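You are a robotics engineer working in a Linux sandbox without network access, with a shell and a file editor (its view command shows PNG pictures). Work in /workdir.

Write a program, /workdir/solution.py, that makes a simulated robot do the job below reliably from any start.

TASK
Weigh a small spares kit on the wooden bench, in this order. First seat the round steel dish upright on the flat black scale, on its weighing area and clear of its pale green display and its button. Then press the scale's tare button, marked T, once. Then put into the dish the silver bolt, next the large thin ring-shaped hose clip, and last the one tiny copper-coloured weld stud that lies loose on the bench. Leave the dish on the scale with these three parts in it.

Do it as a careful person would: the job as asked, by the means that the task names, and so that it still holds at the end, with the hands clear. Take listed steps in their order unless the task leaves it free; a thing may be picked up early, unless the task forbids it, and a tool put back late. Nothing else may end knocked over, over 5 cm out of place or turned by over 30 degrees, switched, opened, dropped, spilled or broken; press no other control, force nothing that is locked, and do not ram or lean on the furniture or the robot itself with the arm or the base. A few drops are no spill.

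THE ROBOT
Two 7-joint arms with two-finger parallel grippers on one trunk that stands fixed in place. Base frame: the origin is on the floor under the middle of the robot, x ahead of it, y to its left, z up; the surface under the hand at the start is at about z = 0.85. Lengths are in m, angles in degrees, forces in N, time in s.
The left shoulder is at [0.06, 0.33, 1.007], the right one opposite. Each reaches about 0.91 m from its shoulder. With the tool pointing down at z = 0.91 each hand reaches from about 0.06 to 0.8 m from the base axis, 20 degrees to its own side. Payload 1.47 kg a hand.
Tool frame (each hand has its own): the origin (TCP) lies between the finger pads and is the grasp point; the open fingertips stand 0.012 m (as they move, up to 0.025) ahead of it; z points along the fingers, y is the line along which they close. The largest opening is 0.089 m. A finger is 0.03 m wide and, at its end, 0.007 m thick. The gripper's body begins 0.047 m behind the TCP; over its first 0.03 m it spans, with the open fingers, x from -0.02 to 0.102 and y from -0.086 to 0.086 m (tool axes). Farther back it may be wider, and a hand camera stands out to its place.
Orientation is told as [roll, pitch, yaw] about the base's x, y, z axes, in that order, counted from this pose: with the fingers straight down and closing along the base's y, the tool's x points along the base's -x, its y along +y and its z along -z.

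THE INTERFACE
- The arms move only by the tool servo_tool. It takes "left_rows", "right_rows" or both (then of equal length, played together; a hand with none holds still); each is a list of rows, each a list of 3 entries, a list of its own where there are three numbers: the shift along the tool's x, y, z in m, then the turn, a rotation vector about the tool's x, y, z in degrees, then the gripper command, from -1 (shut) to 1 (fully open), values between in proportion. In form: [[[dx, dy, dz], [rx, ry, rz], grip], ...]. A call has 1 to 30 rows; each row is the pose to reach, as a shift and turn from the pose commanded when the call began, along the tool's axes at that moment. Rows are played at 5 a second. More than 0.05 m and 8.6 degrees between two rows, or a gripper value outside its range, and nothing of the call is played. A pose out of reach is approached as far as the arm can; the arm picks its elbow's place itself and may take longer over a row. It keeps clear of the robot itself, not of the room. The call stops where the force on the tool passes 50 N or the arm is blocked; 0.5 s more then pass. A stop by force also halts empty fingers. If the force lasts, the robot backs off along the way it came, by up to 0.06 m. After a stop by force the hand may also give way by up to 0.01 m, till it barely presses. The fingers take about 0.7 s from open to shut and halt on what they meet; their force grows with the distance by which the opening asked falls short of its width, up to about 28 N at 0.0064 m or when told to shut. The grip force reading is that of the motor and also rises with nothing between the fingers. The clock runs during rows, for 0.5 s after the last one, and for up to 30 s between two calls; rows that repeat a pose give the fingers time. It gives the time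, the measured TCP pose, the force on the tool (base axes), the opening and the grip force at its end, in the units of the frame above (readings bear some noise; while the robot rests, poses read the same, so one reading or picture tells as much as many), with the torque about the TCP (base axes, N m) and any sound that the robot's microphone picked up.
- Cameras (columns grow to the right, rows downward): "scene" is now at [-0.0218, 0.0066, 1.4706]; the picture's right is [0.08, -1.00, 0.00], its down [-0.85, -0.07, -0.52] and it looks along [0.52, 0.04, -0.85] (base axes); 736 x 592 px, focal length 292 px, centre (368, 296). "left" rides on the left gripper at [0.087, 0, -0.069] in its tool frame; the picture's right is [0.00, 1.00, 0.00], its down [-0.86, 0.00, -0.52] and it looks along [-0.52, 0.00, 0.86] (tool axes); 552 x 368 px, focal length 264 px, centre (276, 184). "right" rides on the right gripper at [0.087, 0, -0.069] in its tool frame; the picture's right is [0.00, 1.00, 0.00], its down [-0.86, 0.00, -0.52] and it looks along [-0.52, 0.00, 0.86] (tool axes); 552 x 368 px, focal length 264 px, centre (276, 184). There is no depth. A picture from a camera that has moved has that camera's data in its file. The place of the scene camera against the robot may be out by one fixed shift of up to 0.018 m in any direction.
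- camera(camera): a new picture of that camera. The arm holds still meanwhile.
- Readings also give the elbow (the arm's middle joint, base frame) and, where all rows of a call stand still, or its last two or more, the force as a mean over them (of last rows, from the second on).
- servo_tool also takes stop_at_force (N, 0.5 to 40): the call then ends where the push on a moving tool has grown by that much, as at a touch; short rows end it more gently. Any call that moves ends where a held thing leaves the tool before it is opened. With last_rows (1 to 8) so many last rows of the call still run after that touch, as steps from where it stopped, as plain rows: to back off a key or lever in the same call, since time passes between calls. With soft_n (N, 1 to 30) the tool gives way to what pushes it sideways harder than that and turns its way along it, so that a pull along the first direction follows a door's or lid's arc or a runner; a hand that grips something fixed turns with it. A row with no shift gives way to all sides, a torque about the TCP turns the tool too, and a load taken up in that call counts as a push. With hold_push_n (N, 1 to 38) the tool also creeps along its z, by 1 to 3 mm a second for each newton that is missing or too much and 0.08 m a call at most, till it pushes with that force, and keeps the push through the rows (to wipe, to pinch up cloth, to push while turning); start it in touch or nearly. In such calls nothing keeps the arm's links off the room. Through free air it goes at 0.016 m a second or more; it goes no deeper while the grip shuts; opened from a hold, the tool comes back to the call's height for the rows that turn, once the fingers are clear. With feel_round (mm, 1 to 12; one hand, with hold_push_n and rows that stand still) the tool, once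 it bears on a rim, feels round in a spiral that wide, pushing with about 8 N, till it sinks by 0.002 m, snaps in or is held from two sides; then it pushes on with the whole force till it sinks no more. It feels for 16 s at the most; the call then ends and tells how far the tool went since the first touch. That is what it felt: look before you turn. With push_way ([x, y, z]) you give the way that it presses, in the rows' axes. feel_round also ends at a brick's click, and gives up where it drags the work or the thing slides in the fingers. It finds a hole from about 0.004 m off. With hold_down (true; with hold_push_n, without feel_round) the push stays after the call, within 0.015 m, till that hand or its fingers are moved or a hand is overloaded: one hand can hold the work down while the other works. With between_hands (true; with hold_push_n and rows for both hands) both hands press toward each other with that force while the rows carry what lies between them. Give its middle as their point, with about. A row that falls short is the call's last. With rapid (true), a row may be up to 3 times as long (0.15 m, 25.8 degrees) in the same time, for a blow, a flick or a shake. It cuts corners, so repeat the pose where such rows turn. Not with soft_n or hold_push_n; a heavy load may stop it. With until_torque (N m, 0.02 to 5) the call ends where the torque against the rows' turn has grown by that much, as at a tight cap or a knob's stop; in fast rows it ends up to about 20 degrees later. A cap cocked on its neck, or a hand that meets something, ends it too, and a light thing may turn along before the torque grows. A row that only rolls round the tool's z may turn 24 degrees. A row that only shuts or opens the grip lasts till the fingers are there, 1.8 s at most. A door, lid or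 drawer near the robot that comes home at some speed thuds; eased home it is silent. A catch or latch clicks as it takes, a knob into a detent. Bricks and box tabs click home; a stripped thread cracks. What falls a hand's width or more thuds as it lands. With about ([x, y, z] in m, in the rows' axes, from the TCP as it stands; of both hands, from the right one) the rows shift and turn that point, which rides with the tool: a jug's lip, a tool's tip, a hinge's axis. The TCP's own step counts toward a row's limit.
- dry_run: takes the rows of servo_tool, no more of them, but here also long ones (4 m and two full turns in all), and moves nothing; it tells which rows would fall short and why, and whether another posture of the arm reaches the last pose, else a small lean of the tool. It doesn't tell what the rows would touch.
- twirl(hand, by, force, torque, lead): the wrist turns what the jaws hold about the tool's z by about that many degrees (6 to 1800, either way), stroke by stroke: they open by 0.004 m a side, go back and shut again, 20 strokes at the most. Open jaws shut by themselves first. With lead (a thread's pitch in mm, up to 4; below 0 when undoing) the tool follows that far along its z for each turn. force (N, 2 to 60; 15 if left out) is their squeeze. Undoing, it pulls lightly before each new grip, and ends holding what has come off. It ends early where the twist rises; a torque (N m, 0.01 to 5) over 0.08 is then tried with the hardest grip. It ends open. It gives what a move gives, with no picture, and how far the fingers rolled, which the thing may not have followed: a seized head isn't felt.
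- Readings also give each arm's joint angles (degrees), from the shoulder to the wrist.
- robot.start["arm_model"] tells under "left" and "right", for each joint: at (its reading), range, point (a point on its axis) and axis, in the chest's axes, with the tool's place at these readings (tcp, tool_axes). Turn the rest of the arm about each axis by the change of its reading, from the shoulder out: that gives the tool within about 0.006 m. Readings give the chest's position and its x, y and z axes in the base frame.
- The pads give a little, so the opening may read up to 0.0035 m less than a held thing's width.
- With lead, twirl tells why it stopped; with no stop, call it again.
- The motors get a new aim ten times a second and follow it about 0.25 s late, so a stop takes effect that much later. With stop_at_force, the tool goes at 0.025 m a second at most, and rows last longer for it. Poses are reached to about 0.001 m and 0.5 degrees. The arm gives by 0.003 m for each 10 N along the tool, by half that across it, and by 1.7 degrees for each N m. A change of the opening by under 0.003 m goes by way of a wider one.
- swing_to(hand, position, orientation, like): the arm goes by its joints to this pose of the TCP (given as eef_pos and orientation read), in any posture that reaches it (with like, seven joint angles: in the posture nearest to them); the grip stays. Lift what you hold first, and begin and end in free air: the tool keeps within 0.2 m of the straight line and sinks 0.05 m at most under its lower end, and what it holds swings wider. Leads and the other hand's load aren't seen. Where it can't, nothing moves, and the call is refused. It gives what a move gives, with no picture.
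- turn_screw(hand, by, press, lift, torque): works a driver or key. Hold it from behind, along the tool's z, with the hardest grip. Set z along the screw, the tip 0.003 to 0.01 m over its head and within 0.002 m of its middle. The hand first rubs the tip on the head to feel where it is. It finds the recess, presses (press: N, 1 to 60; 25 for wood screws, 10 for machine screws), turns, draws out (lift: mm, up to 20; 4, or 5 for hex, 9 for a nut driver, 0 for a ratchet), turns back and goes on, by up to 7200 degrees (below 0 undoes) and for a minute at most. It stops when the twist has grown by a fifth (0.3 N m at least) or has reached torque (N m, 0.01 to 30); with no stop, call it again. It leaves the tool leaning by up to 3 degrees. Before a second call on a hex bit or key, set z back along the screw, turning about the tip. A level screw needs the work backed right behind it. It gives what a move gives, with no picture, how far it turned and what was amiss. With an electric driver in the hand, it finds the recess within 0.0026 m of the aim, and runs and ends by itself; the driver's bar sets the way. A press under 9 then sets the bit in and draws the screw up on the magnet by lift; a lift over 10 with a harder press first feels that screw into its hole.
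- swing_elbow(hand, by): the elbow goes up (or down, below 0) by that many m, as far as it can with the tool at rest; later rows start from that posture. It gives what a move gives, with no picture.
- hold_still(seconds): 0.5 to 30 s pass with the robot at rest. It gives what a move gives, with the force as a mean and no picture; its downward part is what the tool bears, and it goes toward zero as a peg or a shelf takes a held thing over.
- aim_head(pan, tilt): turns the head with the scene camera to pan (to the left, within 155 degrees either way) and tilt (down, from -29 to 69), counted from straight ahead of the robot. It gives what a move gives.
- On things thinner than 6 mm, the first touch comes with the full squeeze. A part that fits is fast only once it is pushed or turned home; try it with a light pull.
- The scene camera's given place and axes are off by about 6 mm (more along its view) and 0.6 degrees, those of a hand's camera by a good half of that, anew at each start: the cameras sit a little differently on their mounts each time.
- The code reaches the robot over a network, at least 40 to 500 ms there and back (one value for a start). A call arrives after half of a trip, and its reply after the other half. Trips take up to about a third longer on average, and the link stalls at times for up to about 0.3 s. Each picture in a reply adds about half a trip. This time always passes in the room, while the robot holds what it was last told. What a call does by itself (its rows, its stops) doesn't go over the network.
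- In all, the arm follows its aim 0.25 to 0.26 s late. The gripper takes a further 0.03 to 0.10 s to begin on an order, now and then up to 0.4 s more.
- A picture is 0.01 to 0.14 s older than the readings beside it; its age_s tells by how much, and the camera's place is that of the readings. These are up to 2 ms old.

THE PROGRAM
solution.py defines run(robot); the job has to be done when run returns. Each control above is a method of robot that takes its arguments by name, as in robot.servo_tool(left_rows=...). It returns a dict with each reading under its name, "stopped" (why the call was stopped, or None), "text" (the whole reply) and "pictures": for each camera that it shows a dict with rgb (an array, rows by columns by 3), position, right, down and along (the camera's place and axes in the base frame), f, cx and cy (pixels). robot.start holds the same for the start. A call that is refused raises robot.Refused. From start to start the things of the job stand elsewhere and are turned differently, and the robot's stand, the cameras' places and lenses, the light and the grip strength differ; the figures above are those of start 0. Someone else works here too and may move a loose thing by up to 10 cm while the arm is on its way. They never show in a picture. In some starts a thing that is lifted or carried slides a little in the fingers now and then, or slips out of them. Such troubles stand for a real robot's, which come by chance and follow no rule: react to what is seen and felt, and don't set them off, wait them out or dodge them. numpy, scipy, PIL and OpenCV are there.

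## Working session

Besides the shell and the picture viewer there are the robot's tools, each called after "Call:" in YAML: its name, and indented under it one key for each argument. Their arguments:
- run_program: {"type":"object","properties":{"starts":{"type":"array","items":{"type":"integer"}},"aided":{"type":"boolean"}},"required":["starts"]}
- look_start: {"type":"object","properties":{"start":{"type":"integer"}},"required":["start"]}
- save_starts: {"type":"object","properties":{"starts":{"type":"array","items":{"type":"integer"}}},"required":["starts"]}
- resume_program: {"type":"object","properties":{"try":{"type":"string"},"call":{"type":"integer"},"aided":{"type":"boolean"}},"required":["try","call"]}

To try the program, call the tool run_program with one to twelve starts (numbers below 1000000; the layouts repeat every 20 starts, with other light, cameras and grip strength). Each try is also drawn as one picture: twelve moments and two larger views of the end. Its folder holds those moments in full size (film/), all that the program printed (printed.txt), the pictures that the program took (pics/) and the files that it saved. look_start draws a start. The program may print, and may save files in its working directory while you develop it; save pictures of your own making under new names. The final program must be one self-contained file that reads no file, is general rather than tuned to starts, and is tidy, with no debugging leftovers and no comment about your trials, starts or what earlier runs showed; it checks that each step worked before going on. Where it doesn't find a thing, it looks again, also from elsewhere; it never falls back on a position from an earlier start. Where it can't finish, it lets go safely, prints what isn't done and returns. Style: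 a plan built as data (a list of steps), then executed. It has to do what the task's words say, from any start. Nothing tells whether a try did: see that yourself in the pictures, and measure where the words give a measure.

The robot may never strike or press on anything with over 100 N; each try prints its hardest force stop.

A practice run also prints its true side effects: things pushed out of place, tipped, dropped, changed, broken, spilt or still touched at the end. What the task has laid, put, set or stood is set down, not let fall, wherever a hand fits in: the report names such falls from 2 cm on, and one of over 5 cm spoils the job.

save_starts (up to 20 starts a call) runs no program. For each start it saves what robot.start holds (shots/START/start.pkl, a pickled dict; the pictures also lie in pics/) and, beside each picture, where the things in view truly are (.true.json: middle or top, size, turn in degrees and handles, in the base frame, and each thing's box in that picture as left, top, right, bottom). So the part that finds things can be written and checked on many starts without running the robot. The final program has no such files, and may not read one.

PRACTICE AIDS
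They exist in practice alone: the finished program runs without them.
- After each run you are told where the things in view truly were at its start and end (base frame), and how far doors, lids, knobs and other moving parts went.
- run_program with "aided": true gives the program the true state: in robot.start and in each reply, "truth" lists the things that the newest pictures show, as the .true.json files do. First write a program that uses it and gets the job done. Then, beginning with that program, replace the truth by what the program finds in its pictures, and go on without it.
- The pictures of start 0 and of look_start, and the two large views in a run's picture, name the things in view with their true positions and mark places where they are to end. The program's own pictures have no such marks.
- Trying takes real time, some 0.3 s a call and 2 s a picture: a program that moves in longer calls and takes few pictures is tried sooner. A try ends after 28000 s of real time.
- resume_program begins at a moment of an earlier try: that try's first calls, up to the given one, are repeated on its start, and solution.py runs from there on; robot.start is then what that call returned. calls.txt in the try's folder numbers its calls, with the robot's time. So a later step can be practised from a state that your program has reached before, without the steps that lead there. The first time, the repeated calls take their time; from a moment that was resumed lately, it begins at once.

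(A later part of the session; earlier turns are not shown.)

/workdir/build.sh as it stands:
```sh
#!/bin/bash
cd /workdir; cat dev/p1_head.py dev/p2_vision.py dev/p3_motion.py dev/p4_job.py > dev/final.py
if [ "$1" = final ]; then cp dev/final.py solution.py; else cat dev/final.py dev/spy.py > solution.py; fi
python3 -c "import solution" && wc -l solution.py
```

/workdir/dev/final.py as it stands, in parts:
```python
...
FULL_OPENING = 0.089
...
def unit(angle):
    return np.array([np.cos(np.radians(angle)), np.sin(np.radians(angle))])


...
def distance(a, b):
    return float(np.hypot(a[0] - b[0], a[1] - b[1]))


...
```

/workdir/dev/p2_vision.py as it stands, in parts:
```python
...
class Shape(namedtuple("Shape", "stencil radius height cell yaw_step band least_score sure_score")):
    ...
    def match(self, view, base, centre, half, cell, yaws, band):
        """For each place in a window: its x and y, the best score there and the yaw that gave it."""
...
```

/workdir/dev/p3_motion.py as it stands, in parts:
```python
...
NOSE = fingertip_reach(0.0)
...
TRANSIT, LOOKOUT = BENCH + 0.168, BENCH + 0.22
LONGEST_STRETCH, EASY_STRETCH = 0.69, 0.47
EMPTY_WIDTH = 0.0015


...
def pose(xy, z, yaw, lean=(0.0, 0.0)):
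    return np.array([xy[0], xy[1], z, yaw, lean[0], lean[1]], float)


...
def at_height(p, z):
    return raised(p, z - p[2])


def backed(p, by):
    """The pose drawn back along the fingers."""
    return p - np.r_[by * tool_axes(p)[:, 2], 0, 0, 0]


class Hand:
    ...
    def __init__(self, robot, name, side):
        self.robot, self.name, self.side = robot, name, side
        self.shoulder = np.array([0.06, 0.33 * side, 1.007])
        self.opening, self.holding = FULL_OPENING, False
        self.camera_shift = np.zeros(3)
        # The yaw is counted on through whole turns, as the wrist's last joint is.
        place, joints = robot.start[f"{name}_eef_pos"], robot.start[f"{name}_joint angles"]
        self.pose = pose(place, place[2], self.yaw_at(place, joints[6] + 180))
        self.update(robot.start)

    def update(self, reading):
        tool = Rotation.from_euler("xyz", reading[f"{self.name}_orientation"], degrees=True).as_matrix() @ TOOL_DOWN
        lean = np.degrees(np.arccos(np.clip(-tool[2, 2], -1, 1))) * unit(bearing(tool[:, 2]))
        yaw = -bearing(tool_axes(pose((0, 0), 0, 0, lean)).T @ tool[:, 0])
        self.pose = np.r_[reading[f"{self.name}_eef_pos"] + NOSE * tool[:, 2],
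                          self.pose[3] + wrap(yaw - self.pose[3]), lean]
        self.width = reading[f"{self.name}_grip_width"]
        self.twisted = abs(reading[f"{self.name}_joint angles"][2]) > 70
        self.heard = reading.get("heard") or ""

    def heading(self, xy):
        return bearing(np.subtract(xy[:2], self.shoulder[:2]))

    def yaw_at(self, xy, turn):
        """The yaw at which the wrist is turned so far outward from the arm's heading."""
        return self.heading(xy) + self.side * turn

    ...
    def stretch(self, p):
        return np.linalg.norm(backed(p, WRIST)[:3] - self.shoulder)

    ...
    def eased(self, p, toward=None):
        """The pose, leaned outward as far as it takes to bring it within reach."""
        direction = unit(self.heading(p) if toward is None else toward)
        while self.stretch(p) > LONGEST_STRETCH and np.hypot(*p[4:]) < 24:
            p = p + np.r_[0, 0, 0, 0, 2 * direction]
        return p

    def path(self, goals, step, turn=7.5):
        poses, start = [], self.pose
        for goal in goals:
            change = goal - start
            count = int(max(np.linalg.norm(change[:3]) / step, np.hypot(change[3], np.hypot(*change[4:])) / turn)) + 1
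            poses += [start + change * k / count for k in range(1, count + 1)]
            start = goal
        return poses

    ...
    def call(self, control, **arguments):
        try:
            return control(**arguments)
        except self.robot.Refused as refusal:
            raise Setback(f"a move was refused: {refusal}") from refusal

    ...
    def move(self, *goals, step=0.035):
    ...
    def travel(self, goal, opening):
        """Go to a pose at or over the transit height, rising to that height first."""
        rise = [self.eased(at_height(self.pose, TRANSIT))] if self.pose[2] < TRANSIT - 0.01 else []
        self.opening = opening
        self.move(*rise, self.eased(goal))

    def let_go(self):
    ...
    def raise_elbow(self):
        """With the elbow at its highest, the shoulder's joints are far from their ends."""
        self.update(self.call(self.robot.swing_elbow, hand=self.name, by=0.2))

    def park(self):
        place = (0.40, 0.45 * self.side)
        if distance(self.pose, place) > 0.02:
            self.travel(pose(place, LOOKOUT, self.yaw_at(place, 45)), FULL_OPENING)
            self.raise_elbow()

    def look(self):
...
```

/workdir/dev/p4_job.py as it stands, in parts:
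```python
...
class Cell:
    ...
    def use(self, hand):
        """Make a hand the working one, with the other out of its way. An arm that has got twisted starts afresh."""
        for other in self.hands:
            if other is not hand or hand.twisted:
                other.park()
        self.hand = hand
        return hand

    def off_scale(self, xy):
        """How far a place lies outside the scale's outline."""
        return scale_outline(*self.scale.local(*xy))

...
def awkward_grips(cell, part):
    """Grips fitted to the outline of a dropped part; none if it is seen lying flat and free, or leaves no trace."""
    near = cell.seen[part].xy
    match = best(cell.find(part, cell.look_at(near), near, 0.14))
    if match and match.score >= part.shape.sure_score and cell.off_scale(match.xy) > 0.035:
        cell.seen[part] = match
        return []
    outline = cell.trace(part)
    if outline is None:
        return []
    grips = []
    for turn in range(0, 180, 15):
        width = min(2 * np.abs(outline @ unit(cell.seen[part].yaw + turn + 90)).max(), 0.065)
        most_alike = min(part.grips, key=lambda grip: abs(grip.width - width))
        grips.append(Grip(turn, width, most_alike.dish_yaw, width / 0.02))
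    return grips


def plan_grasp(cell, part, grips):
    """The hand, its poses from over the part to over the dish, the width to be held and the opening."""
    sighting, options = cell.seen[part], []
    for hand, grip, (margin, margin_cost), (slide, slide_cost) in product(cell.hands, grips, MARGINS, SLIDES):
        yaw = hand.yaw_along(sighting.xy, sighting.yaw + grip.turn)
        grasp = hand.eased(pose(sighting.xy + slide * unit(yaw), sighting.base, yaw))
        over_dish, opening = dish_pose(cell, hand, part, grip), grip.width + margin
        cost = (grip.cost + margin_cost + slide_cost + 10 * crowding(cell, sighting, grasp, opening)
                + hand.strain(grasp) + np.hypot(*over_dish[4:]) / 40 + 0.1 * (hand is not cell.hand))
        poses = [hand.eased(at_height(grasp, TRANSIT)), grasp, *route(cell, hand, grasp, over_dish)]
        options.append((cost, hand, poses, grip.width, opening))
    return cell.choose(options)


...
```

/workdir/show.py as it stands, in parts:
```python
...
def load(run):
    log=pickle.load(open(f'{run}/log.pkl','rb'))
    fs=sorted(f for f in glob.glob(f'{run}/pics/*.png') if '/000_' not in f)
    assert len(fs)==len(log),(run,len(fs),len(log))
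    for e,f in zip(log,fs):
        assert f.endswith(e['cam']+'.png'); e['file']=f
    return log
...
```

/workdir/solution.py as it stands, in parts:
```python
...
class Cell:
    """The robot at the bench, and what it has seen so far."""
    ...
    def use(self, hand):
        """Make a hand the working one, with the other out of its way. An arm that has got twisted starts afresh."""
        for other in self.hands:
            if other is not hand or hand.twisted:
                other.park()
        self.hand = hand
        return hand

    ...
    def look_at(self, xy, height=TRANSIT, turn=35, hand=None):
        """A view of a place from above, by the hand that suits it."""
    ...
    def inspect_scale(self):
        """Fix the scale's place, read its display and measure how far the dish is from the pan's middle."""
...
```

```bash
cd /workdir; grep -n "" runs/021_start46/out.txt | tail -130 | cut -c1-260 | head -90
```

```text
167:113 pic 28 right look_from<look_at<close_looks:bolt
168:     find bolt 0.14 [([0.475, -0.196], 107, 0.96, 0.85)]
169:     PLAN 2 right [  0.475  -0.196   0.85  -72.957   0.      0.   ] 0.01 0.034 cpu 0.3
170:115 230.2 right _fault_play<move<travel:bolt [0.4752, -0.1955, 1.0419] [0, 0, -73] w 0.0333 gf 0.1 F [-0.3, -0.1, -0.7] [-12, -10, 28, 114, 5, 75, -93]
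171:116 236.9 right _fault_play<feel<descend:bolt [0.4745, -0.1975, 0.9096] [0, 0, -73] w 0.0333 gf 0.0 F [0.8, 0.0, 0.0] [-11, -3, 28, 130, 2, 53, -90]
172:117 pic 29 right look_again<pick_up<add_part:bolt
173:     find bolt 0.02 [([0.478, -0.198], 110, 0.91, 0.85)]
174:118 238.1 right _fault_play<move<pick_up:bolt [0.4778, -0.1955, 0.9] [0, 0, -73] w 0.0333 gf 0.1 F [0.4, -0.1, -0.5] [-11, -1, 28, 130, 1, 51, -90]
175:119 241.0 right _fault_play<feel<pick_up:bolt [0.4767, -0.1957, 0.8749] [0, 0, -73] w 0.0333 gf 0.1 F [-0.9, -1.0, 1.2] [-10, 2, 28, 132, -2, 47, -88] stopped in row 11 (right hand): the force on the tool changed by as much as was asked; the commanded pose
176:120 241.9 right _fault_play<move<pick_up:bolt [0.4767, -0.1957, 0.8759] [0, 0, -73] w 0.0333 gf 0.1 F [0.4, 0.2, 0.6] [-10, 1, 28, 132, -2, 47, -88]
177:121 243.1 right _fault_play<grip<pick_up:bolt [0.4767, -0.1956, 0.876] [0, 0, -73] w 0.0098 gf 19.8 F [-0.7, -0.2, 0.8] [-10, 1, 28, 132, -2, 47, -88]
178:     truth 122 bolt [0.475, -0.195, 0.856] -> [0.474, -0.196, 0.894] -76.0 118
179:122 244.6 right _fault_play<move<add_part:bolt [0.4754, -0.1969, 0.9136] [0, 0, -73] w 0.0098 gf 19.8 F [0.1, -0.1, -1.0] [-10, -3, 28, 129, 2, 54, -90]
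180:     truth 123 bolt [0.474, -0.196, 0.894] -> [0.685, -0.093, 0.929] -93.0 120
181:123 248.6 right _fault_play<move<add_part:bolt [0.6855, -0.0946, 0.9495] [2, 0, -91] w 0.0098 gf 19.9 F [0.3, 0.0, 0.1] [8, 43, 22, 62, -16, 76, -61]
182:     truth 124 bolt [0.685, -0.093, 0.929] -> [0.686, -0.093, 0.888] -94.0 120
183:124 252.5 right _fault_play<feel<add_part:bolt [0.6867, -0.0946, 0.9081] [2, 0, -91] w 0.0098 gf 20.1 F [0.0, 0.7, -0.2] [8, 44, 22, 66, -17, 71, -60] stopped in row 16 (right hand): the force on the tool changed by as much as was asked; the commanded pose
184:125 253.3 right _fault_play<move<add_part:bolt [0.6879, -0.0944, 0.9089] [2, 0, -91] w 0.0098 gf 19.9 F [0.9, 0.9, -0.6] [8, 44, 22, 66, -17, 71, -60]
185:126 254.4 right _fault_play<grip<let_go:bolt [0.6879, -0.0945, 0.9089] [2, 0, -91] w 0.0194 gf 0.1 F [-1.0, 0.5, 0.3] [8, 44, 22, 66, -17, 71, -60]
186:127 255.6 right _fault_play<move<let_go:bolt [0.6857, -0.0947, 0.9584] [2, 0, -91] w 0.0194 gf 0.1 F [0.0, -0.1, -0.5] [9, 43, 22, 59, -16, 78, -61]
187:128 259.1 right _fault_play<move<travel [0.6212, -0.0872, 1.0429] [0, 0, -13] w 0.0885 gf 0.0 F [0.1, -0.1, 0.4] [1, 33, 36, 64, -19, 88, -134]
188:129 pic 30 right look_from<look_at<inspect_scale
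189:     find scale 0.03 [([0.611, -0.092], 0, 0.93, 0.85), ([0.612, -0.119], 2, 0.63, 0.85)]
190:     SCALE [ 0.6113 -0.0925] 0.3 42 g offset 0.0023 0.82
191:Done: put the bolt into the dish; the scale reads 42 g
192:130 264.9 right _fault_play<move<travel:hose clip [0.3991, -0.4501, 1.0949] [0, 0, -64] w 0.0885 gf 0.1 F [0.6, -0.6, 0.4] [-35, -23, 12, 118, 5, 85, -140]
193:131 265.9 right raise_elbow<park<use:hose clip [0.3996, -0.4499, 1.095] [0, 0, -64] w 0.0885 gf 0.0 F [0.6, -0.2, -0.7] [-35, -23, 12, 118, 5, 85, -140] right hand out of reach, approached as far as the arm can: row 1
194:132 269.5 left _fault_play<move<travel:hose clip [0.6767, 0.0553, 1.0404] [-7, -10, 12] w 0.089 gf 0.0 F [0.1, -0.1, -0.2] [26, 32, -3, 64, 2, 72, -145]
195:133 pic 31 left look_from<look_at<add_part:hose clip
196:134 273.2 left _fault_play<move<travel:hose clip [0.3978, 0.4498, 1.0939] [0, 0, 65] w 0.089 gf 0.1 F [0.3, -0.3, -1.0] [8, -25, -22, 119, -9, 85, -126]
197:135 274.2 left raise_elbow<park<use:hose clip [0.3977, 0.4499, 1.0941] [0, 0, 65] w 0.089 gf 0.1 F [0.3, 0.4, 0.3] [8, -25, -21, 118, -9, 85, -126] left hand out of reach, approached as far as the arm can: row 1
198:136 277.1 right _fault_play<move<travel:hose clip [0.6858, -0.2348, 1.0415] [1, -1, -27] w 0.0885 gf 0.1 F [0.1, 0.7, -1.1] [-9, 36, 30, 59, -18, 88, -136]
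199:137 pic 32 right look_from<look_at<add_part:hose clip
200:     find hose clip 0.32 []
201:     find hose clip 0.32 [([0.578, 0.047], 2, 0.93, 0.85)]
202:     find hose clip 0.32 [([0.684, -0.295], -2, 0.74, 0.85)]
203:     find hose clip 0.32 [([0.574, 0.043], 2, 0.9, 0.85)]
204:138 287.3 right _fault_play<move<travel:hose clip [0.5564, 0.0478, 1.0436] [0, 0, 1] w 0.0885 gf 0.1 F [0.4, -0.1, 0.3] [15, 37, 39, 59, -22, 90, -133]
205:139 pic 33 right look_from<look_at<close_looks:hose clip
206:     find hose clip 0.14 [([0.574, 0.045], 0, 0.8, 0.85)]
207:     PLAN 4 right [0.574 0.045 0.85  0.    0.    0.   ] 0.042 0.066 cpu 0.6
208:141 290.0 right _fault_play<move<travel:hose clip [0.5741, 0.0444, 1.042] [1, -2, 0] w 0.0653 gf 0.0 F [0.1, 0.5, 0.4] [15, 38, 38, 57, -23, 89, -134]
209:142 296.6 right _fault_play<feel<descend:hose clip [0.5742, 0.0446, 0.9093] [0, 0, 0] w 0.0653 gf 0.1 F [0.7, 0.0, -0.3] [12, 41, 36, 76, -24, 71, -131]
210:143 pic 34 right look_again<pick_up<add_part:hose clip
211:     find hose clip 0.02 [([0.575, 0.046], -2, 0.9, 0.85)]
212:144 298.1 right _fault_play<move<pick_up:hose clip [0.5741, 0.046, 0.8998] [0, 0, 0] w 0.0653 gf 0.0 F [-0.2, -0.1, 0.9] [12, 41, 36, 77, -25, 70, -131]
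213:145 301.2 right _fault_play<feel<pick_up:hose clip [0.5744, 0.0448, 0.8698] [0, 0, 0] w 0.0653 gf 0.1 F [0.2, -0.7, 1.1] [12, 43, 35, 79, -26, 66, -130] stopped in row 12 (right hand): the force on the tool changed by as much as was asked; the commanded po
214:146 302.0 right _fault_play<move<pick_up:hose clip [0.5741, 0.045, 0.8745] [0, 0, 0] w 0.0653 gf 0.1 F [-1.1, 0.7, 0.7] [12, 43, 35, 79, -26, 67, -130]
215:147 304.0 right _fault_play<grip<pick_up:hose clip [0.5742, 0.0452, 0.8748] [0, 0, 0] w 0.0413 gf 20.0 F [-0.2, 0.6, 0.1] [12, 43, 35, 78, -26, 67, -130]
216:     truth 148 hose clip [0.584, 0.045, 0.856] -> [0.584, 0.044, 0.895] 86.0 0
217:148 305.5 right _fault_play<move<add_part:hose clip [0.5739, 0.0448, 0.914] [0, 0, 0] w 0.0413 gf 19.9 F [-0.9, -0.5, -0.5] [12, 41, 36, 75, -24, 72, -131]
218:     FAULT hose clip [-0.014  0.065]
219:     truth 149 hose clip [0.584, 0.044, 0.895] -> [0.719, 0.103, 0.856] -21.0 0
220:149 308.3 right _fault_play<move<add_part:hose clip [0.6979, -0.0287, 0.9479] [6, -9, -20] w 0.0606 gf 0.0 F [0.5, 0.5, -0.2] [9, 45, 30, 62, -25, 68, -124]
221:150 309.2 right _fault_play<move<_fault_play:hose clip [0.695, -0.0284, 0.9589] [6, -9, -20] w 0.0 gf 16.4 F [-0.9, 0.6, 0.5] [9, 44, 30, 62, -25, 69, -124]
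222:put the hose clip into the dish: it slipped out of the fingers
223:151 310.5 right _fault_play<move<let_go [0.6857, -0.0311, 1.008] [6, -9, -20] w 0.0 gf 15.9 F [0.2, -0.2, 0.5] [10, 42, 30, 58, -24, 75, -125]
224:152 311.9 right _fault_play<move<travel [0.6017, -0.0594, 1.0437] [0, 0, -10] w 0.0889 gf 0.1 F [-0.1, 0.2, 1.0] [4, 31, 35, 67, -18, 87, -134]
225:153 pic 35 right look_from<look_at<inspect_scale
226:     find scale 0.03 [([0.611, -0.092], 0, 0.97, 0.85)]
227:     SCALE [ 0.6113 -0.0924] 0.0 42 g offset 0.0031 0.84
228:154 315.4 right _fault_play<move<travel:hose clip [0.6735, -0.0265, 1.0404] [8, -11, -10] w 0.0889 gf 0.0 F [0.1, -0.3, 0.1] [6, 37, 34, 63, -22, 72, -134]
229:155 pic 36 right look_from<look_at<awkward_grips:hose clip
230:     find hose clip 0.14 [([0.72, 0.109], 250, 0.94, 0.85)]
231:156 320.2 right _fault_play<move<travel:hose clip [0.4001, -0.4489, 1.0921] [0, 0, -64] w 0.0889 gf 0.1 F [-0.7, -0.3, 0.5] [-34, -23, 11, 119, 5, 84, -140]
232:157 321.2 right raise_elbow<park<use:hose clip [0.4001, -0.4492, 1.0922] [0, 0, -64] w 0.0889 gf 0.1 F [-0.5, -0.5, 0.2] [-34, -23, 11, 119, 4, 84, -139] right hand out of reach, approached as far as the arm can: row 1
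233:158 324.8 left _fault_play<move<travel:hose clip [0.6973, 0.1057, 1.0415] [-7, -10, 17] w 0.089 gf 0.0 F [-0.2, -0.3, -0.3] [23, 32, -6, 64, 4, 72, -146]
234:159 pic 37 left look_from<look_at<close_looks:hose clip
235:     find hose clip 0.14 [([0.721, 0.109], 248, 0.89, 0.85)]
236:160 330.0 left _fault_play<move<travel:hose clip [0.3981, 0.4469, 1.0958] [0, 0, 64] w 0.089 gf 0.1 F [-0.1, -0.2, 0.0] [9, -26, -22, 119, -9, 85, -125]
237:161 330.9 left raise_elbow<park<use:hose clip [0.3985, 0.4467, 1.0957] [0, 0, 64] w 0.089 gf 0.2 F [0.2, -0.3, -0.4] [9, -26, -22, 119, -9, 85, -125] left hand out of reach, approached as far as the arm can: row 1
238:162 DRY right hand would fall short: row 1 (row 1: the arm is stretched; short by 0.01 m and 1.0 degrees; another posture of the arm reaches the last pose)
239:     PLAN 4 left [ 0.721  0.109  0.85  67.5    3.794 -1.269] 0.042 0.066 cpu 0.7
240:164 335.1 left _fault_play<move<travel:hose clip [0.7155, 0.1132, 1.0404] [-14, -1, 68] w 0.0661 gf 0.0 F [-0.3, -1.2, 0.6] [22, 35, -7, 61, 4, 71, -96]
241:165 341.8 left _fault_play<feel<descend:hose clip [0.7196, 0.1096, 0.9087] [-4, 0, 67] w 0.0661 gf 0.0 F [0.2, 0.8, 0.1] [21, 48, -5, 58, 4, 71, -96]
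242:166 pic 38 left look_again<pick_up<add_part:hose clip
243:     find hose clip 0.02 [([0.72, 0.109], 252, 0.87, 0.85)]
244:167 343.5 left _fault_play<move<pick_up:hose clip [0.7179, 0.1087, 0.8986] [-4, 0, 68] w 0.0661 gf 0.0 F [0.6, 0.3, -0.5] [22, 47, -5, 60, 4, 69, -95]
245:168 346.5 left _fault_play<feel<pick_up:hose clip [0.7192, 0.1094, 0.8725] [-4, 0, 67] w 0.0661 gf 0.1 F [0.6, -0.2, 1.1] [21, 49, -5, 62, 4, 66, -96] stopped in row 11 (left hand): the force on the tool changed by as much as was asked; the commanded pose 
246:169 347.3 left _fault_play<move<pick_up:hose clip [0.7189, 0.1095, 0.877] [-4, 0, 67] w 0.0661 gf 0.1 F [-0.2, -1.2, 0.0] [21, 48, -5, 62, 4, 66, -96]
247:170 349.1 left _fault_play<grip<pick_up:hose clip [0.7191, 0.1095, 0.8773] [-4, 0, 67] w 0.0425 gf 19.9 F [0.4, 0.2, -0.5] [21, 48, -5, 62, 4, 66, -96]
248:     truth 171 hose clip [0.718, 0.103, 0.856] -> [0.718, 0.103, 0.893] -19.0 0
249:171 350.6 left _fault_play<move<add_part:hose clip [0.7186, 0.1103, 0.914] [-6, 0, 67] w 0.0425 gf 20.2 F [-0.5, 0.5, -0.5] [21, 45, -4, 62, 4, 67, -96]
250:     truth 172 hose clip [0.718, 0.103, 0.893] -> [0.725, -0.085, 0.924] -66.0 22
251:172 353.7 left _fault_play<move<add_part:hose clip [0.722, -0.0825, 0.946] [-9, -23, 22] w 0.0425 gf 19.7 F [-0.8, -0.6, -1.1] [36, 57, 0, 42, -16, 62, -119]
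252:     truth 173 hose clip [0.725, -0.085, 0.924] -> [0.725, -0.083, 0.892] -67.0 11
253:173 357.1 left _fault_play<feel<add_part:hose clip [0.7226, -0.0805, 0.9132] [-9, -23, 22] w 0.0421 gf 20.1 F [0.5, 0.0, 1.0] [35, 56, 0, 48, -16, 56, -118] stopped in row 13 (left hand): the force on the tool changed by as much as was asked; the commanded
254:174 357.9 left _fault_play<move<add_part:hose clip [0.7223, -0.0816, 0.914] [-9, -23, 22] w 0.0421 gf 19.5 F [-0.7, -0.7, 0.5] [35, 57, 0, 48, -16, 57, -118]
255:     truth 175 hose clip [0.725, -0.084, 0.893] -> [0.727, -0.083, 0.888] -65.0 0
256:175 359.0 left _fault_play<grip<let_go:hose clip [0.7224, -0.0815, 0.9141] [-9, -23, 22] w 0.052 gf 0.1 F [-1.0, 1.3, -0.2] [35, 57, 0, 48, -16, 57, -118]
```

```bash
cd /workdir; grep -n "" runs/021_start46/out.txt | tail -42 | cut -c1-300; python3 - <<'E'
import pickle
s=pickle.load(open('shots/0/start.pkl','rb'))
for j in s['arm_model']['left']['joints'] if 'joints' in s['arm_model']['left'] else []: print(j)
print(s['arm_model']['left'].keys())
E
```

```text
255:     truth 175 hose clip [0.725, -0.084, 0.893] -> [0.727, -0.083, 0.888] -65.0 0
256:175 359.0 left _fault_play<grip<let_go:hose clip [0.7224, -0.0815, 0.9141] [-9, -23, 22] w 0.052 gf 0.1 F [-1.0, 1.3, -0.2] [35, 57, 0, 48, -16, 57, -118]
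257:176 360.4 left _fault_play<move<let_go:hose clip [0.7018, -0.0812, 0.9602] [-9, -23, 22] w 0.052 gf 0.1 F [-0.1, -0.9, 0.9] [36, 49, 0, 53, -17, 59, -117]
258:177 363.3 left _fault_play<move<travel [0.6867, -0.0529, 1.0451] [-9, -21, 24] w 0.0888 gf 0.0 F [0.1, 0.3, 1.1] [34, 71, -31, -3, 18, 93, -125] left hand out of reach, approached as far as the arm can: row 5 (row 5: joint 4 at its end (1 is at the shoulder); short by 0.036 m and 3.0 
259:178 pic 39 left look_from<look_at<inspect_scale
260:     find scale 0.03 []
261:179 364.6 left _fault_play<move<travel:scale [0.6856, -0.0512, 1.0443] [-9, -21, 24] w 0.0888 gf 0.1 F [0.3, 0.7, -0.5] [33, 71, -31, -4, 19, 94, -125] left hand out of reach, approached as far as the arm can: row 1 (row 1: joint 4 at its end (1 is at the shoulder); short by 0.033 m and 2.0 
262:180 pic 40 left look_from<look_at<close_looks:scale
263:     find scale 0.14 []
264:181 365.9 left _fault_play<move<travel:scale [0.6854, -0.0488, 1.0458] [-9, -20, 25] w 0.0888 gf 0.0 F [0.1, 0.3, -0.1] [33, 71, -31, -3, 19, 94, -125] left hand out of reach, approached as far as the arm can: row 1 (row 1: joint 4 at its end (1 is at the shoulder); short by 0.031 m and 2.0 
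265:182 pic 41 left look_from<look_at<close_looks:scale
266:     find scale 0.14 []
267:183 367.2 left _fault_play<move<travel:scale [0.6852, -0.0477, 1.046] [-9, -20, 25] w 0.0888 gf 0.0 F [-0.9, 0.1, 0.1] [33, 71, -31, -4, 19, 94, -125] left hand out of reach, approached as far as the arm can: row 1 (row 1: joint 4 at its end (1 is at the shoulder); short by 0.031 m and 2.0 
268:184 pic 42 left look_from<look_at<close_looks:scale
269:     find scale 0.14 []
270:     find scale 0.32 []
271:     find scale 0.32 []
272:     find scale 0.32 []
273:     find scale 0.32 [([0.61, -0.092], 0, 0.86, 0.85)]
274:185 369.8 left _fault_play<move<travel:scale [0.683, -0.0469, 1.0468] [-8, -20, 25] w 0.0888 gf 0.0 F [0.5, 0.1, -0.6] [33, 71, -30, -4, 19, 95, -125] left hand out of reach, approached as far as the arm can: row 1 (row 1: joint 4 at its end (1 is at the shoulder); short by 0.032 m and 2.0 
275:186 pic 43 left look_from<look_at<leads:scale
276:     find scale 0.32 []
277:187 371.1 left _fault_play<move<travel:scale [0.6749, -0.0504, 1.0489] [-7, -20, 23] w 0.0888 gf 0.1 F [-0.2, -0.2, 0.2] [34, 70, -30, -4, 18, 96, -125] left hand out of reach, approached as far as the arm can: row 1 (row 1: joint 4 at its end (1 is at the shoulder); short by 0.022 m and 3.0 
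278:188 pic 44 left look_from<look_at<leads:scale
279:     find scale 0.32 []
280:189 372.5 left _fault_play<move<travel:scale [0.6742, -0.0489, 1.05] [-7, -19, 23] w 0.0888 gf 0.0 F [-0.6, 0.9, 0.3] [34, 70, -30, -3, 19, 96, -126] left hand out of reach, approached as far as the arm can: row 1 (row 1: joint 4 at its end (1 is at the shoulder); short by 0.032 m and 2.0 
281:190 pic 45 left look_from<look_at<leads:scale
282:     find scale 0.32 []
283:191 373.9 left _fault_play<move<travel:scale [0.6736, -0.0468, 1.0495] [-7, -19, 24] w 0.0888 gf 0.1 F [-0.5, -0.4, 0.1] [34, 70, -30, -4, 19, 97, -125] left hand out of reach, approached as far as the arm can: row 1 (row 1: joint 4 at its end (1 is at the shoulder); short by 0.032 m and 2.0 
284:192 pic 46 left look_from<look_at<leads:scale
285:     find scale 0.32 []
286:193 375.2 left _fault_play<move<travel:scale [0.6712, -0.044, 1.0519] [-7, -18, 24] w 0.0888 gf 0.1 F [-0.5, -0.1, 0.2] [33, 70, -30, -4, 19, 98, -125] left hand out of reach, approached as far as the arm can: row 1 (row 1: joint 4 at its end (1 is at the shoulder); short by 0.027 m and 2.0 
287:194 pic 47 left look_from<look_at<leads:scale
288:     find scale 0.32 []
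289:195 376.6 left _fault_play<move<travel:scale [0.6706, -0.0418, 1.0527] [-6, -18, 24] w 0.0888 gf 0.1 F [0.6, 0.2, 0.7] [34, 69, -30, -3, 19, 98, -126] left hand out of reach, approached as far as the arm can: row 1 (row 1: joint 4 at its end (1 is at the shoulder); short by 0.032 m and 2.0 
290:196 pic 48 left look_from<look_at<leads:scale
291:     find scale 0.32 []
292:197 378.0 left _fault_play<move<travel:scale [0.6678, -0.0422, 1.054] [-6, -18, 23] w 0.0888 gf 0.0 F [0.0, -1.0, 0.7] [34, 69, -30, -3, 19, 99, -126] left hand out of reach, approached as far as the arm can: row 1 (row 1: joint 4 at its end (1 is at the shoulder); short by 0.03 m and 3.0 d
293:198 pic 49 left look_from<look_at<leads:scale
294:     find scale 0.32 []
295:Stopped, as the scale is nowhere to be seen. Not done: put the hose clip into the dish; put the weld stud into the dish; leave the dish on the scale
296:199 379.4 left _fault_play<move<travel [0.6671, -0.0404, 1.0539] [-6, -18, 23] w 0.0888 gf 0.0 F [-0.5, 0.3, -0.1] [33, 70, -30, -4, 19, 99, -126] left hand out of reach, approached as far as the arm can: row 1 (row 1: joint 4 at its end (1 is at the shoulder); short by 0.031 m and 2.0 
dict_keys(['at', 'range', 'point', 'axis', 'slides', 'tcp', 'tool_axes'])
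```

```bash
cd /workdir; cp dev/p3_motion.py dev/old/p3_motion_021.py; cp dev/p4_job.py dev/old/p4_job_021.py
python3 - <<'E'
p='dev/p3_motion.py'; s=open(p).read()
s=s.replace('''EMPTY_WIDTH = 0.0015
''','''STRAIGHT_ELBOW = 27.0
EMPTY_WIDTH = 0.0015
''')
s=s.replace('''        self.twisted = abs(reading[f"{self.name}_joint angles"][2]) > 70
''','''        joints = reading[f"{self.name}_joint angles"]
        self.twisted, self.overstretched = abs(joints[2]) > 70, joints[3] < STRAIGHT_ELBOW
''')
s=s.replace('''    def path(self, goals, step, turn=7.5):''','''    def drawn_in(self, p):
        """A pose in free air, eased and, where that is not enough, moved toward the shoulder."""
        p = self.eased(p)
        return p - np.r_[max(self.stretch(p) - LONGEST_STRETCH, 0) * unit(self.heading(p)), 0, 0, 0, 0]

    def path(self, goals, step, turn=7.5):''')
s=s.replace('''        rise = [self.eased(at_height(self.pose, TRANSIT))] if self.pose[2] < TRANSIT - 0.01 else []
        self.opening = opening
        self.move(*rise, self.eased(goal))
''','''        rise = [at_height(self.pose, TRANSIT)] if self.pose[2] < TRANSIT - 0.01 else []
        self.opening = opening
        self.move(*map(self.drawn_in, [*rise, goal]))
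''')
s=s.replace('''    def park(self):
        place = (0.40, 0.45 * self.side)
        if distance(self.pose, place) > 0.02:
            self.travel(pose(place, LOOKOUT, self.yaw_at(place, 45)), FULL_OPENING)
            self.raise_elbow()
''','''    def swing(self, goal):
        """Go by the joints to an upright pose, with the arm bent as at the start. Rows can't bend a straight arm."""
        reading = self.call(self.robot.swing_to, hand=self.name, position=backed(goal, NOSE)[:3].tolist(),
                            orientation=[0, 0, float(goal[3])], like=self.start_joints)
        self.pose = goal
        self.update(reading)

    def park(self):
        place = (0.40, 0.45 * self.side)
        goal = pose(place, LOOKOUT, self.yaw_at(place, 45))
        if distance(self.pose, place) > 0.02:
            if self.overstretched:
                self.swing(goal)
            self.travel(goal, FULL_OPENING)
            self.raise_elbow()
''')
s=s.replace('''        place, joints = robot.start[f"{name}_eef_pos"], robot.start[f"{name}_joint angles"]
        self.pose = pose(place, place[2], self.yaw_at(place, joints[6] + 180))
''','''        place, self.start_joints = robot.start[f"{name}_eef_pos"], list(robot.start[f"{name}_joint angles"])
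        self.pose = pose(place, place[2], self.yaw_at(place, self.start_joints[6] + 180))
''')
open(p,'w').write(s)
p='dev/p4_job.py'; s=open(p).read()
s=s.replace('''            if other is not hand or hand.twisted:''','''            if other is not hand or hand.twisted or hand.overstretched:''')
s=s.replace('''An arm that has got twisted starts afresh."""''','''An arm in a bad posture starts afresh."""''')
s=s.replace("cell.off_scale(match.xy) > 0.035","cell.off_scale(match.xy) > 0.018")
s=s.replace("poses = [hand.eased(at_height(grasp, TRANSIT)), grasp,","poses = [hand.drawn_in(at_height(grasp, TRANSIT)), grasp,")
open(p,'w').write(s)
E
./build.sh; grep -n "" runs/021_start46/calls.txt | sed -n '172,182p' | cut -c1-200; python3 - <<'E'
import pickle,glob
import numpy as np
J=[]
for f in sorted(glob.glob('/workdir/shots/*/start.pkl')):
    s=pickle.load(open(f,'rb')); J.append([s['left_joint angles'],s['right_joint angles']])
J=np.array(J); print(J.shape); print(J.min(0)); print(J.max(0)); print(type(s['left_joint angles']), s['arm_model']['left']['range'])
E
```

```text
1175 solution.py
172:172 353.7 s servo_tool
173:173 357.1 s servo_tool
174:174 357.9 s servo_tool
175:175 359.0 s servo_tool
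176:176 360.4 s servo_tool
177:177 363.3 s servo_tool
178:178 363.5 s camera
179:179 364.6 s servo_tool
180:180 364.8 s camera
181:181 365.9 s servo_tool
182:182 366.1 s camera
(80, 2, 7)
[[ -61.4  -50.1  -48.9   76.4  -30.9   79.2 -154.2]
 [ -63.1  -52.6  -48.    82.3  -28.2   80.1 -146. ]]
[[ 87.5  14.7  27.3 131.8   8.1 104.8 143.4]
 [ 82.7   2.9  41.5 125.3  21.4 107.3 160.1]]
<class 'list'> [[-175.0, 175.0], [-116.0, 118.0], [-175.0, 175.0], [-3.0, 181.0], [-175.0, 175.0], [-95.0, 178.0], [-175.0, 175.0]]
```

```bash
cd /workdir; cat >> solution.py <<'E'

def _run(robot):
    cell = Cell(robot)
    print([(h.name, h.overstretched, h.pose.round(3)) for h in cell.hands])
    cell.hands[0].start_joints=[-61,-30,20,100,-5,90,140]
    cell.look_at(np.array([0.61,0.05]), hand=cell.hands[0])
    cell.inspect_scale()
    cell.hand.park()
E
```

```text
(no output)
```

Call:
resume_program:
  try: "021_start46"
  call: 177
  aided: true

```text
start 46: the program ran to its end; ended at 399 s after 16 calls; force stops 0; side effects: loose clip was dropped, not set down; hose clip was let fall 6 cm into its place; picture: runs/022_start46/film.png
truly, at the start (base frame, m): steel parts dish middle [0.539, 0.24, 0.871], turned -11.0 degrees; parts scale pan top [0.718, -0.092, 0.868], turned -90.0 degrees; parts scale tare button middle [0.614, -0.147, 0.869], slid to -0.0 (shut 0.0, open 0.002); bolt middle [0.494, -0.085, 0.859], turned -21.0 degrees; parts dish top [0.539, 0.24, 0.864], turned -11.0 degrees; hose clip middle [0.584, 0.045, 0.856], turned 85.0 degrees; weld stud middle [0.579, -0.336, 0.853], turned 15.0 degrees; parts scale middle [0.7, -0.092, 0.859], turned -90.0 degrees; cross screwdriver middle [0.77, -0.292, 0.865], turned 2.0 degrees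; spanner middle [0.77, -0.242, 0.854], turned 0.0 degrees
truly, at the end (base frame, m): steel parts dish middle [0.716, -0.092, 0.889], turned -1.0 degrees; parts scale pan top [0.718, -0.092, 0.868], turned -90.0 degrees; parts scale tare button middle [0.614, -0.147, 0.869], slid to -0.0 (shut 0.0, open 0.002); bolt middle [0.699, -0.1, 0.891], turned -92.0 degrees; parts dish top [0.716, -0.092, 0.882], turned -1.0 degrees; hose clip middle [0.694, 0.034, 0.855], turned -50.0 degrees; weld stud middle [0.579, -0.336, 0.853], turned 15.0 degrees; marker pen middle [0.635, -0.64, 0.859], turned -87.0 degrees; sample jug middle [0.73, 0.308, 0.922], turned -70.0 degrees
truly, parts that move: parts scale tare button slides from 0 (shut) to 2 (open) mm: -0 at the start, -0 to -0 on the way, -0 at the end; degreaser spray trigger turns from 0 (shut) to 20 (open) degrees: -0 at the start, -0 to -0 on the way, -0 at the end
 [] 6
```

```bash
cd /workdir; cut -c1-300 runs/022_start46/out.txt; grep -n "truth.*hose clip" runs/021_start46/out.txt
```

```text
[('left', False, array([ 0.419,  0.422,  1.063, 62.002,  0.789, -0.646])), ('right', False, array([  0.414,  -0.45 ,   1.071, -64.1  ,  -0.093,  -0.267]))]
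1 373.2 left move<travel<look_from [0.5915, 0.048, 1.0398] [0, 0, 8] w 0.089 gf 0.1 F [0.0, -0.3, -0.4] [34, 27, -8, 69, 3, 84, -146]
2 pic 0 left look_from<look_at
3 376.7 left move<travel<look_from:scale [0.3209, 0.1768, 1.0927] [0, 0, 7] w 0.089 gf 0.0 F [0.4, 0.4, 0.2] [39, -34, -6, 127, -3, 87, -139]
4 pic 1 left look_from<look_at<leads:scale
     find scale 0.32 []
5 379.9 left move<travel<look_from:scale [0.3203, -0.1704, 1.0937] [0, 0, -26] w 0.089 gf 0.0 F [0.1, 0.8, -0.2] [54, 20, 11, 71, -4, 90, -142]
6 pic 2 left look_from<look_at<leads:scale
     find scale 0.32 []
7 384.6 left move<travel<park:scale [0.4, 0.4511, 1.0924] [0, 0, 64] w 0.089 gf 0.0 F [-0.7, -0.7, -0.3] [17, -26, -28, 118, -12, 85, -124]
8 385.8 left raise_elbow<park<use:scale [0.4007, 0.4501, 1.0926] [0, 0, 64] w 0.089 gf 0.1 F [0.1, -0.7, -0.8] [2, -24, -17, 118, -6, 84, -129] left hand out of reach, approached as far as the arm can: row 1
9 387.5 right move<travel<look_from:scale [0.4648, -0.3472, 1.0934] [0, 0, -39] w 0.0886 gf 0.0 F [-0.8, -0.1, -0.9] [-24, -15, 19, 111, 5, 83, -148]
10 pic 3 right look_from<look_at<leads:scale
     find scale 0.32 [([0.612, -0.117], 32, 0.62, 0.85)]
11 390.7 right move<travel<look_from:scale [0.5927, -0.113, 1.0439] [0, 0, -14] w 0.0886 gf 0.2 F [0.0, -0.3, 1.0] [-5, 24, 36, 78, -14, 83, -136]
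12 pic 4 right look_from<look_at<close_looks:scale
     find scale 0.14 [([0.61, -0.093], 0, 0.84, 0.85)]
13 392.6 right move<travel<look_from [0.6202, -0.0889, 1.041] [0, 0, -13] w 0.0886 gf 0.1 F [0.9, 0.0, -0.1] [1, 32, 35, 66, -18, 87, -134]
14 pic 5 right look_from<look_at<inspect_scale
     find scale 0.03 [([0.61, -0.092], 0, 0.94, 0.85)]
     SCALE [ 0.6101 -0.0931] 0.8 42 g offset 0.0024 0.83
15 397.9 right move<travel<park [0.4005, -0.4499, 1.0943] [0, 0, -64] w 0.0886 gf 0.1 F [0.3, 0.2, -0.5] [-33, -23, 11, 118, 4, 84, -139]
16 398.8 right raise_elbow<park [0.4008, -0.4499, 1.0945] [0, 0, -64] w 0.0886 gf 0.0 F [0.3, -0.1, 0.1] [-33, -23, 11, 118, 4, 84, -139] right hand out of reach, approached as far as the arm can: row 1
216:     truth 148 hose clip [0.584, 0.045, 0.856] -> [0.584, 0.044, 0.895] 86.0 0
219:     truth 149 hose clip [0.584, 0.044, 0.895] -> [0.719, 0.103, 0.856] -21.0 0
248:     truth 171 hose clip [0.718, 0.103, 0.856] -> [0.718, 0.103, 0.893] -19.0 0
250:     truth 172 hose clip [0.718, 0.103, 0.893] -> [0.725, -0.085, 0.924] -66.0 22
252:     truth 173 hose clip [0.725, -0.085, 0.924] -> [0.725, -0.083, 0.892] -67.0 11
255:     truth 175 hose clip [0.725, -0.084, 0.893] -> [0.727, -0.083, 0.888] -65.0 0
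```

View /workdir/runs/022_start46/film.png

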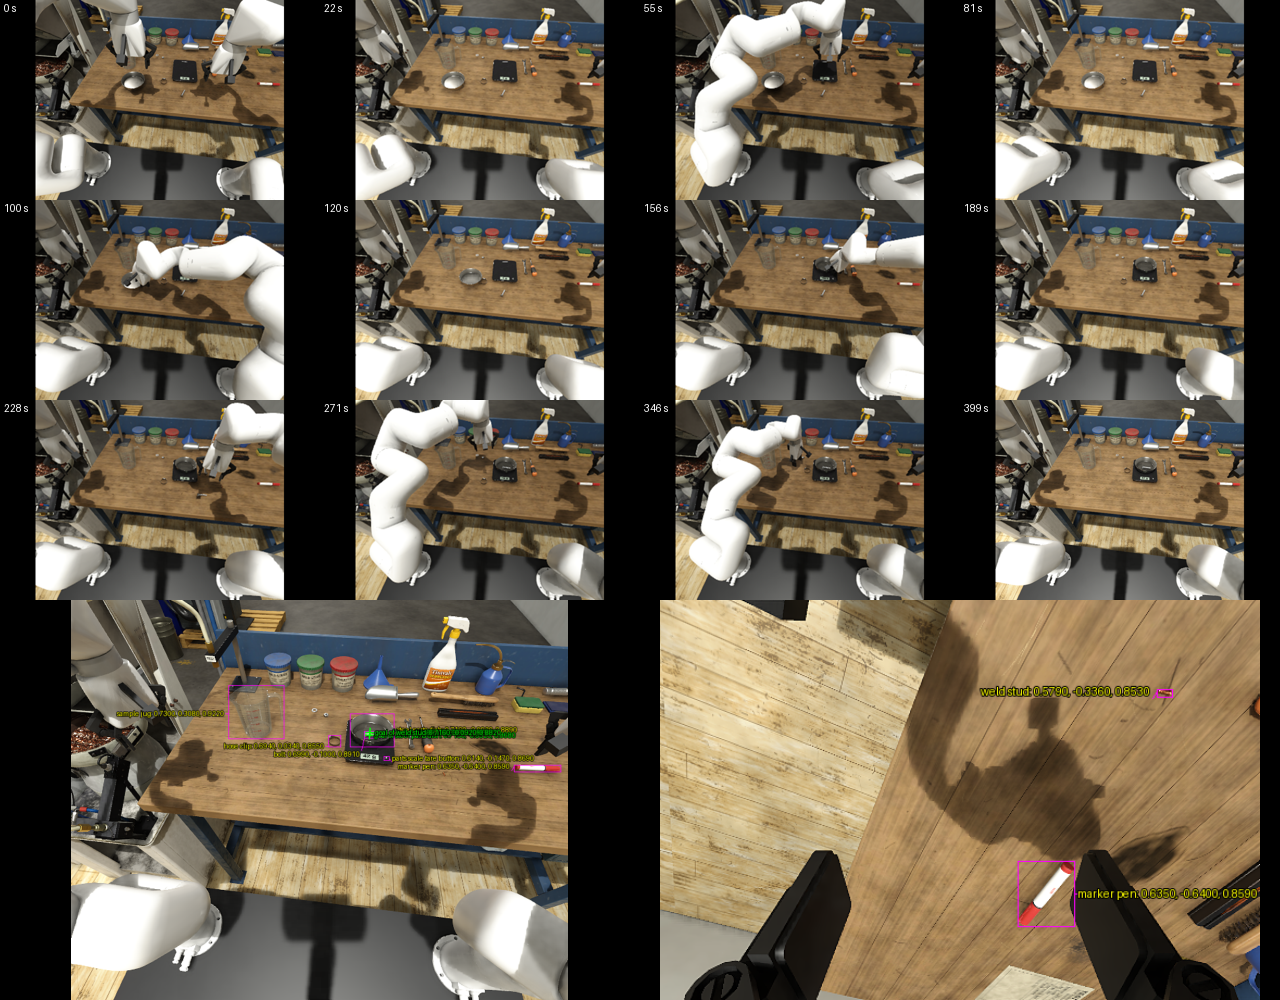

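```bash
cd /workdir; ./build.sh; cat >> solution.py <<'E'

def _run(robot):
    cell = Cell(robot)
    for hand in cell.hands:
        hand.raise_elbow()
    for hand in cell.hands:
        cell.use(hand)
        s = hand.side
        hand.travel(pose((0.55, 0.1*s), TRANSIT+0.03, hand.yaw_at((0.55,0.1*s), 50)), FULL_OPENING)
        with suppress(Setback):
            hand.move(pose((0.72, -0.08*s), TRANSIT+0.03, hand.yaw_at((0.7,-0.08*s), 50), 24*unit(-20*s)))
        print('state', hand.overstretched, hand.stretch(hand.pose))
        cell.look_at(np.array([0.61,0.05*s]), hand=hand)
        print('state', hand.overstretched, hand.stretch(hand.pose), hand.pose.round(3))
        hand.travel(pose((0.72, -0.08*s), TRANSIT+0.03, hand.yaw_at((0.7,-0.08*s), 50), 24*unit(-20*s)), FULL_OPENING)
        print('state', hand.overstretched, hand.stretch(hand.pose), hand.pose.round(3))
    cell.hand.park()
E
```

```text
1175 solution.py
```

Call:
run_program:
  starts: [46,57]
  aided: true

```text
start 46: the program ran to its end; ended at 52 s after 24 calls; force stops 0; side effects: none; picture: runs/023_start46/film.png
truly, at the start (base frame, m): steel parts dish middle [0.539, 0.24, 0.871], turned -11.0 degrees; parts scale pan top [0.718, -0.092, 0.868], turned -90.0 degrees; parts scale tare button middle [0.614, -0.147, 0.869], slid to -0.0 (shut 0.0, open 0.002); bolt middle [0.494, -0.085, 0.859], turned -21.0 degrees; parts dish top [0.539, 0.24, 0.864], turned -11.0 degrees; hose clip middle [0.584, 0.045, 0.856], turned 85.0 degrees; weld stud middle [0.579, -0.336, 0.853], turned 15.0 degrees; parts scale middle [0.7, -0.092, 0.859], turned -90.0 degrees; cross screwdriver middle [0.77, -0.292, 0.865], turned 2.0 degrees; spanner middle [0.77, -0.242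, 0.854], turned 0.0 degrees
truly, at the end (base frame, m): steel parts dish middle [0.539, 0.24, 0.871], turned -11.0 degrees; parts scale pan top [0.718, -0.092, 0.868], turned -90.0 degrees; parts scale tare button middle [0.614, -0.147, 0.869], slid to -0.0 (shut 0.0, open 0.002); bolt middle [0.494, -0.085, 0.859], turned -21.0 degrees; parts dish top [0.539, 0.24, 0.864], turned -11.0 degrees; hose clip middle [0.584, 0.045, 0.856], turned 85.0 degrees; weld stud middle [0.579, -0.336, 0.853], turned 15.0 degrees; marker pen middle [0.635, -0.64, 0.859], turned -87.0 degrees; sample jug middle [0.73, 0.308, 0.922], turned -70.0 degrees
truly, parts that move: parts scale tare button slides from 0 (shut) to 2 (open) mm: -0 at the start, -0 to -0 on the way, -0 at the end
rue 0.7244868971814608:state True 0.7244868971814608 |   8.099 -0.24   0.269]:state False 0.6636845241711601 [ 0.59   0.05   1.0 |  17.511 22.857 -8.228]:state False 0.692917305256645 [ 0.687 -0.061  1.04 | rue 0.7244621783706066:state True 0.7244621783706066 |  -8.     0.057 -0.311]:state False 0.6636708902978606 [ 0.591 -0.048  1.0 | 7.452  22.564   8.359]:state False 0.6932945440740618 [  0.688   0.059    [] 2

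start 57: the program ran to its end; ended at 51 s after 24 calls; force stops 0; side effects: none; picture: runs/023_start57/film.png
truly, at the start (base frame, m): steel parts dish middle [0.498, 0.161, 0.871], turned 171.0 degrees; parts scale pan top [0.601, -0.04, 0.868], turned -90.0 degrees; parts scale tare button middle [0.497, -0.095, 0.869], slid to -0.0 (shut 0.0, open 0.002); bolt middle [0.344, 0.163, 0.859], turned 54.0 degrees; parts dish top [0.498, 0.161, 0.864], turned 171.0 degrees; hose clip middle [0.384, -0.201, 0.856], turned 149.0 degrees; weld stud middle [0.352, -0.12, 0.853], turned 147.0 degrees; sample jug middle [0.613, 0.36, 0.922], turned -70.0 degrees; parts scale middle [0.583, -0.04, 0.859], turned -90.0 degrees; nut middle [0.723, 0.13, 0.854], turned -80.0 degrees; washer middle [0.753, 0.18, 0.851], turned -90.0 degrees; cross screwdriver middle [0.653, -0.24, 0.865], turned 2.0 degrees; spanner middle [0.653, -0.19, 0.854], turned 0.0 degrees
truly, at the end (base frame, m): steel parts dish middle [0.498, 0.161, 0.871], turned 171.0 degrees; parts scale pan top [0.601, -0.04, 0.868], turned -90.0 degrees; bolt middle [0.344, 0.163, 0.859], turned 54.0 degrees; parts dish top [0.498, 0.161, 0.864], turned 171.0 degrees; hose clip middle [0.384, -0.201, 0.856], turned 149.0 degrees; sample jug middle [0.613, 0.36, 0.922], turned -70.0 degrees; marker pen middle [0.585, -0.54, 0.859], turned -87.0 degrees; cross screwdriver middle [0.653, -0.24, 0.865], turned 2.0 degrees; spanner middle [0.653, -0.19, 0.854], turned 0.0 degrees; spare feed rail middle [0.783, -0.42, 0.861], turned -90.0 degrees
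truly, parts that move: parts scale tare button slides from 0 (shut) to 2 (open) mm: -0 at the start, -0 to -0 on the way, -0 at the end
rue 0.7246589846946075:state True 0.7246589846946075 | 018 8.201 0.367 0.255]:state False 0.6629023870155154 [0.589 0.046 1.018  |  17.403 22.463 -8.106]:state False 0.6957796228398316 [ 0.69  -0.056  1.0 | rue 0.7245959580266002:state True 0.7245959580266002 |  -8.1    0.     0.   ]:state False 0.6660158749629217 [ 0.592 -0.046  1.0 | 7.183  22.399   8.41 ]:state False 0.690131259822158 [  0.684   0.058   1 [] 2
```

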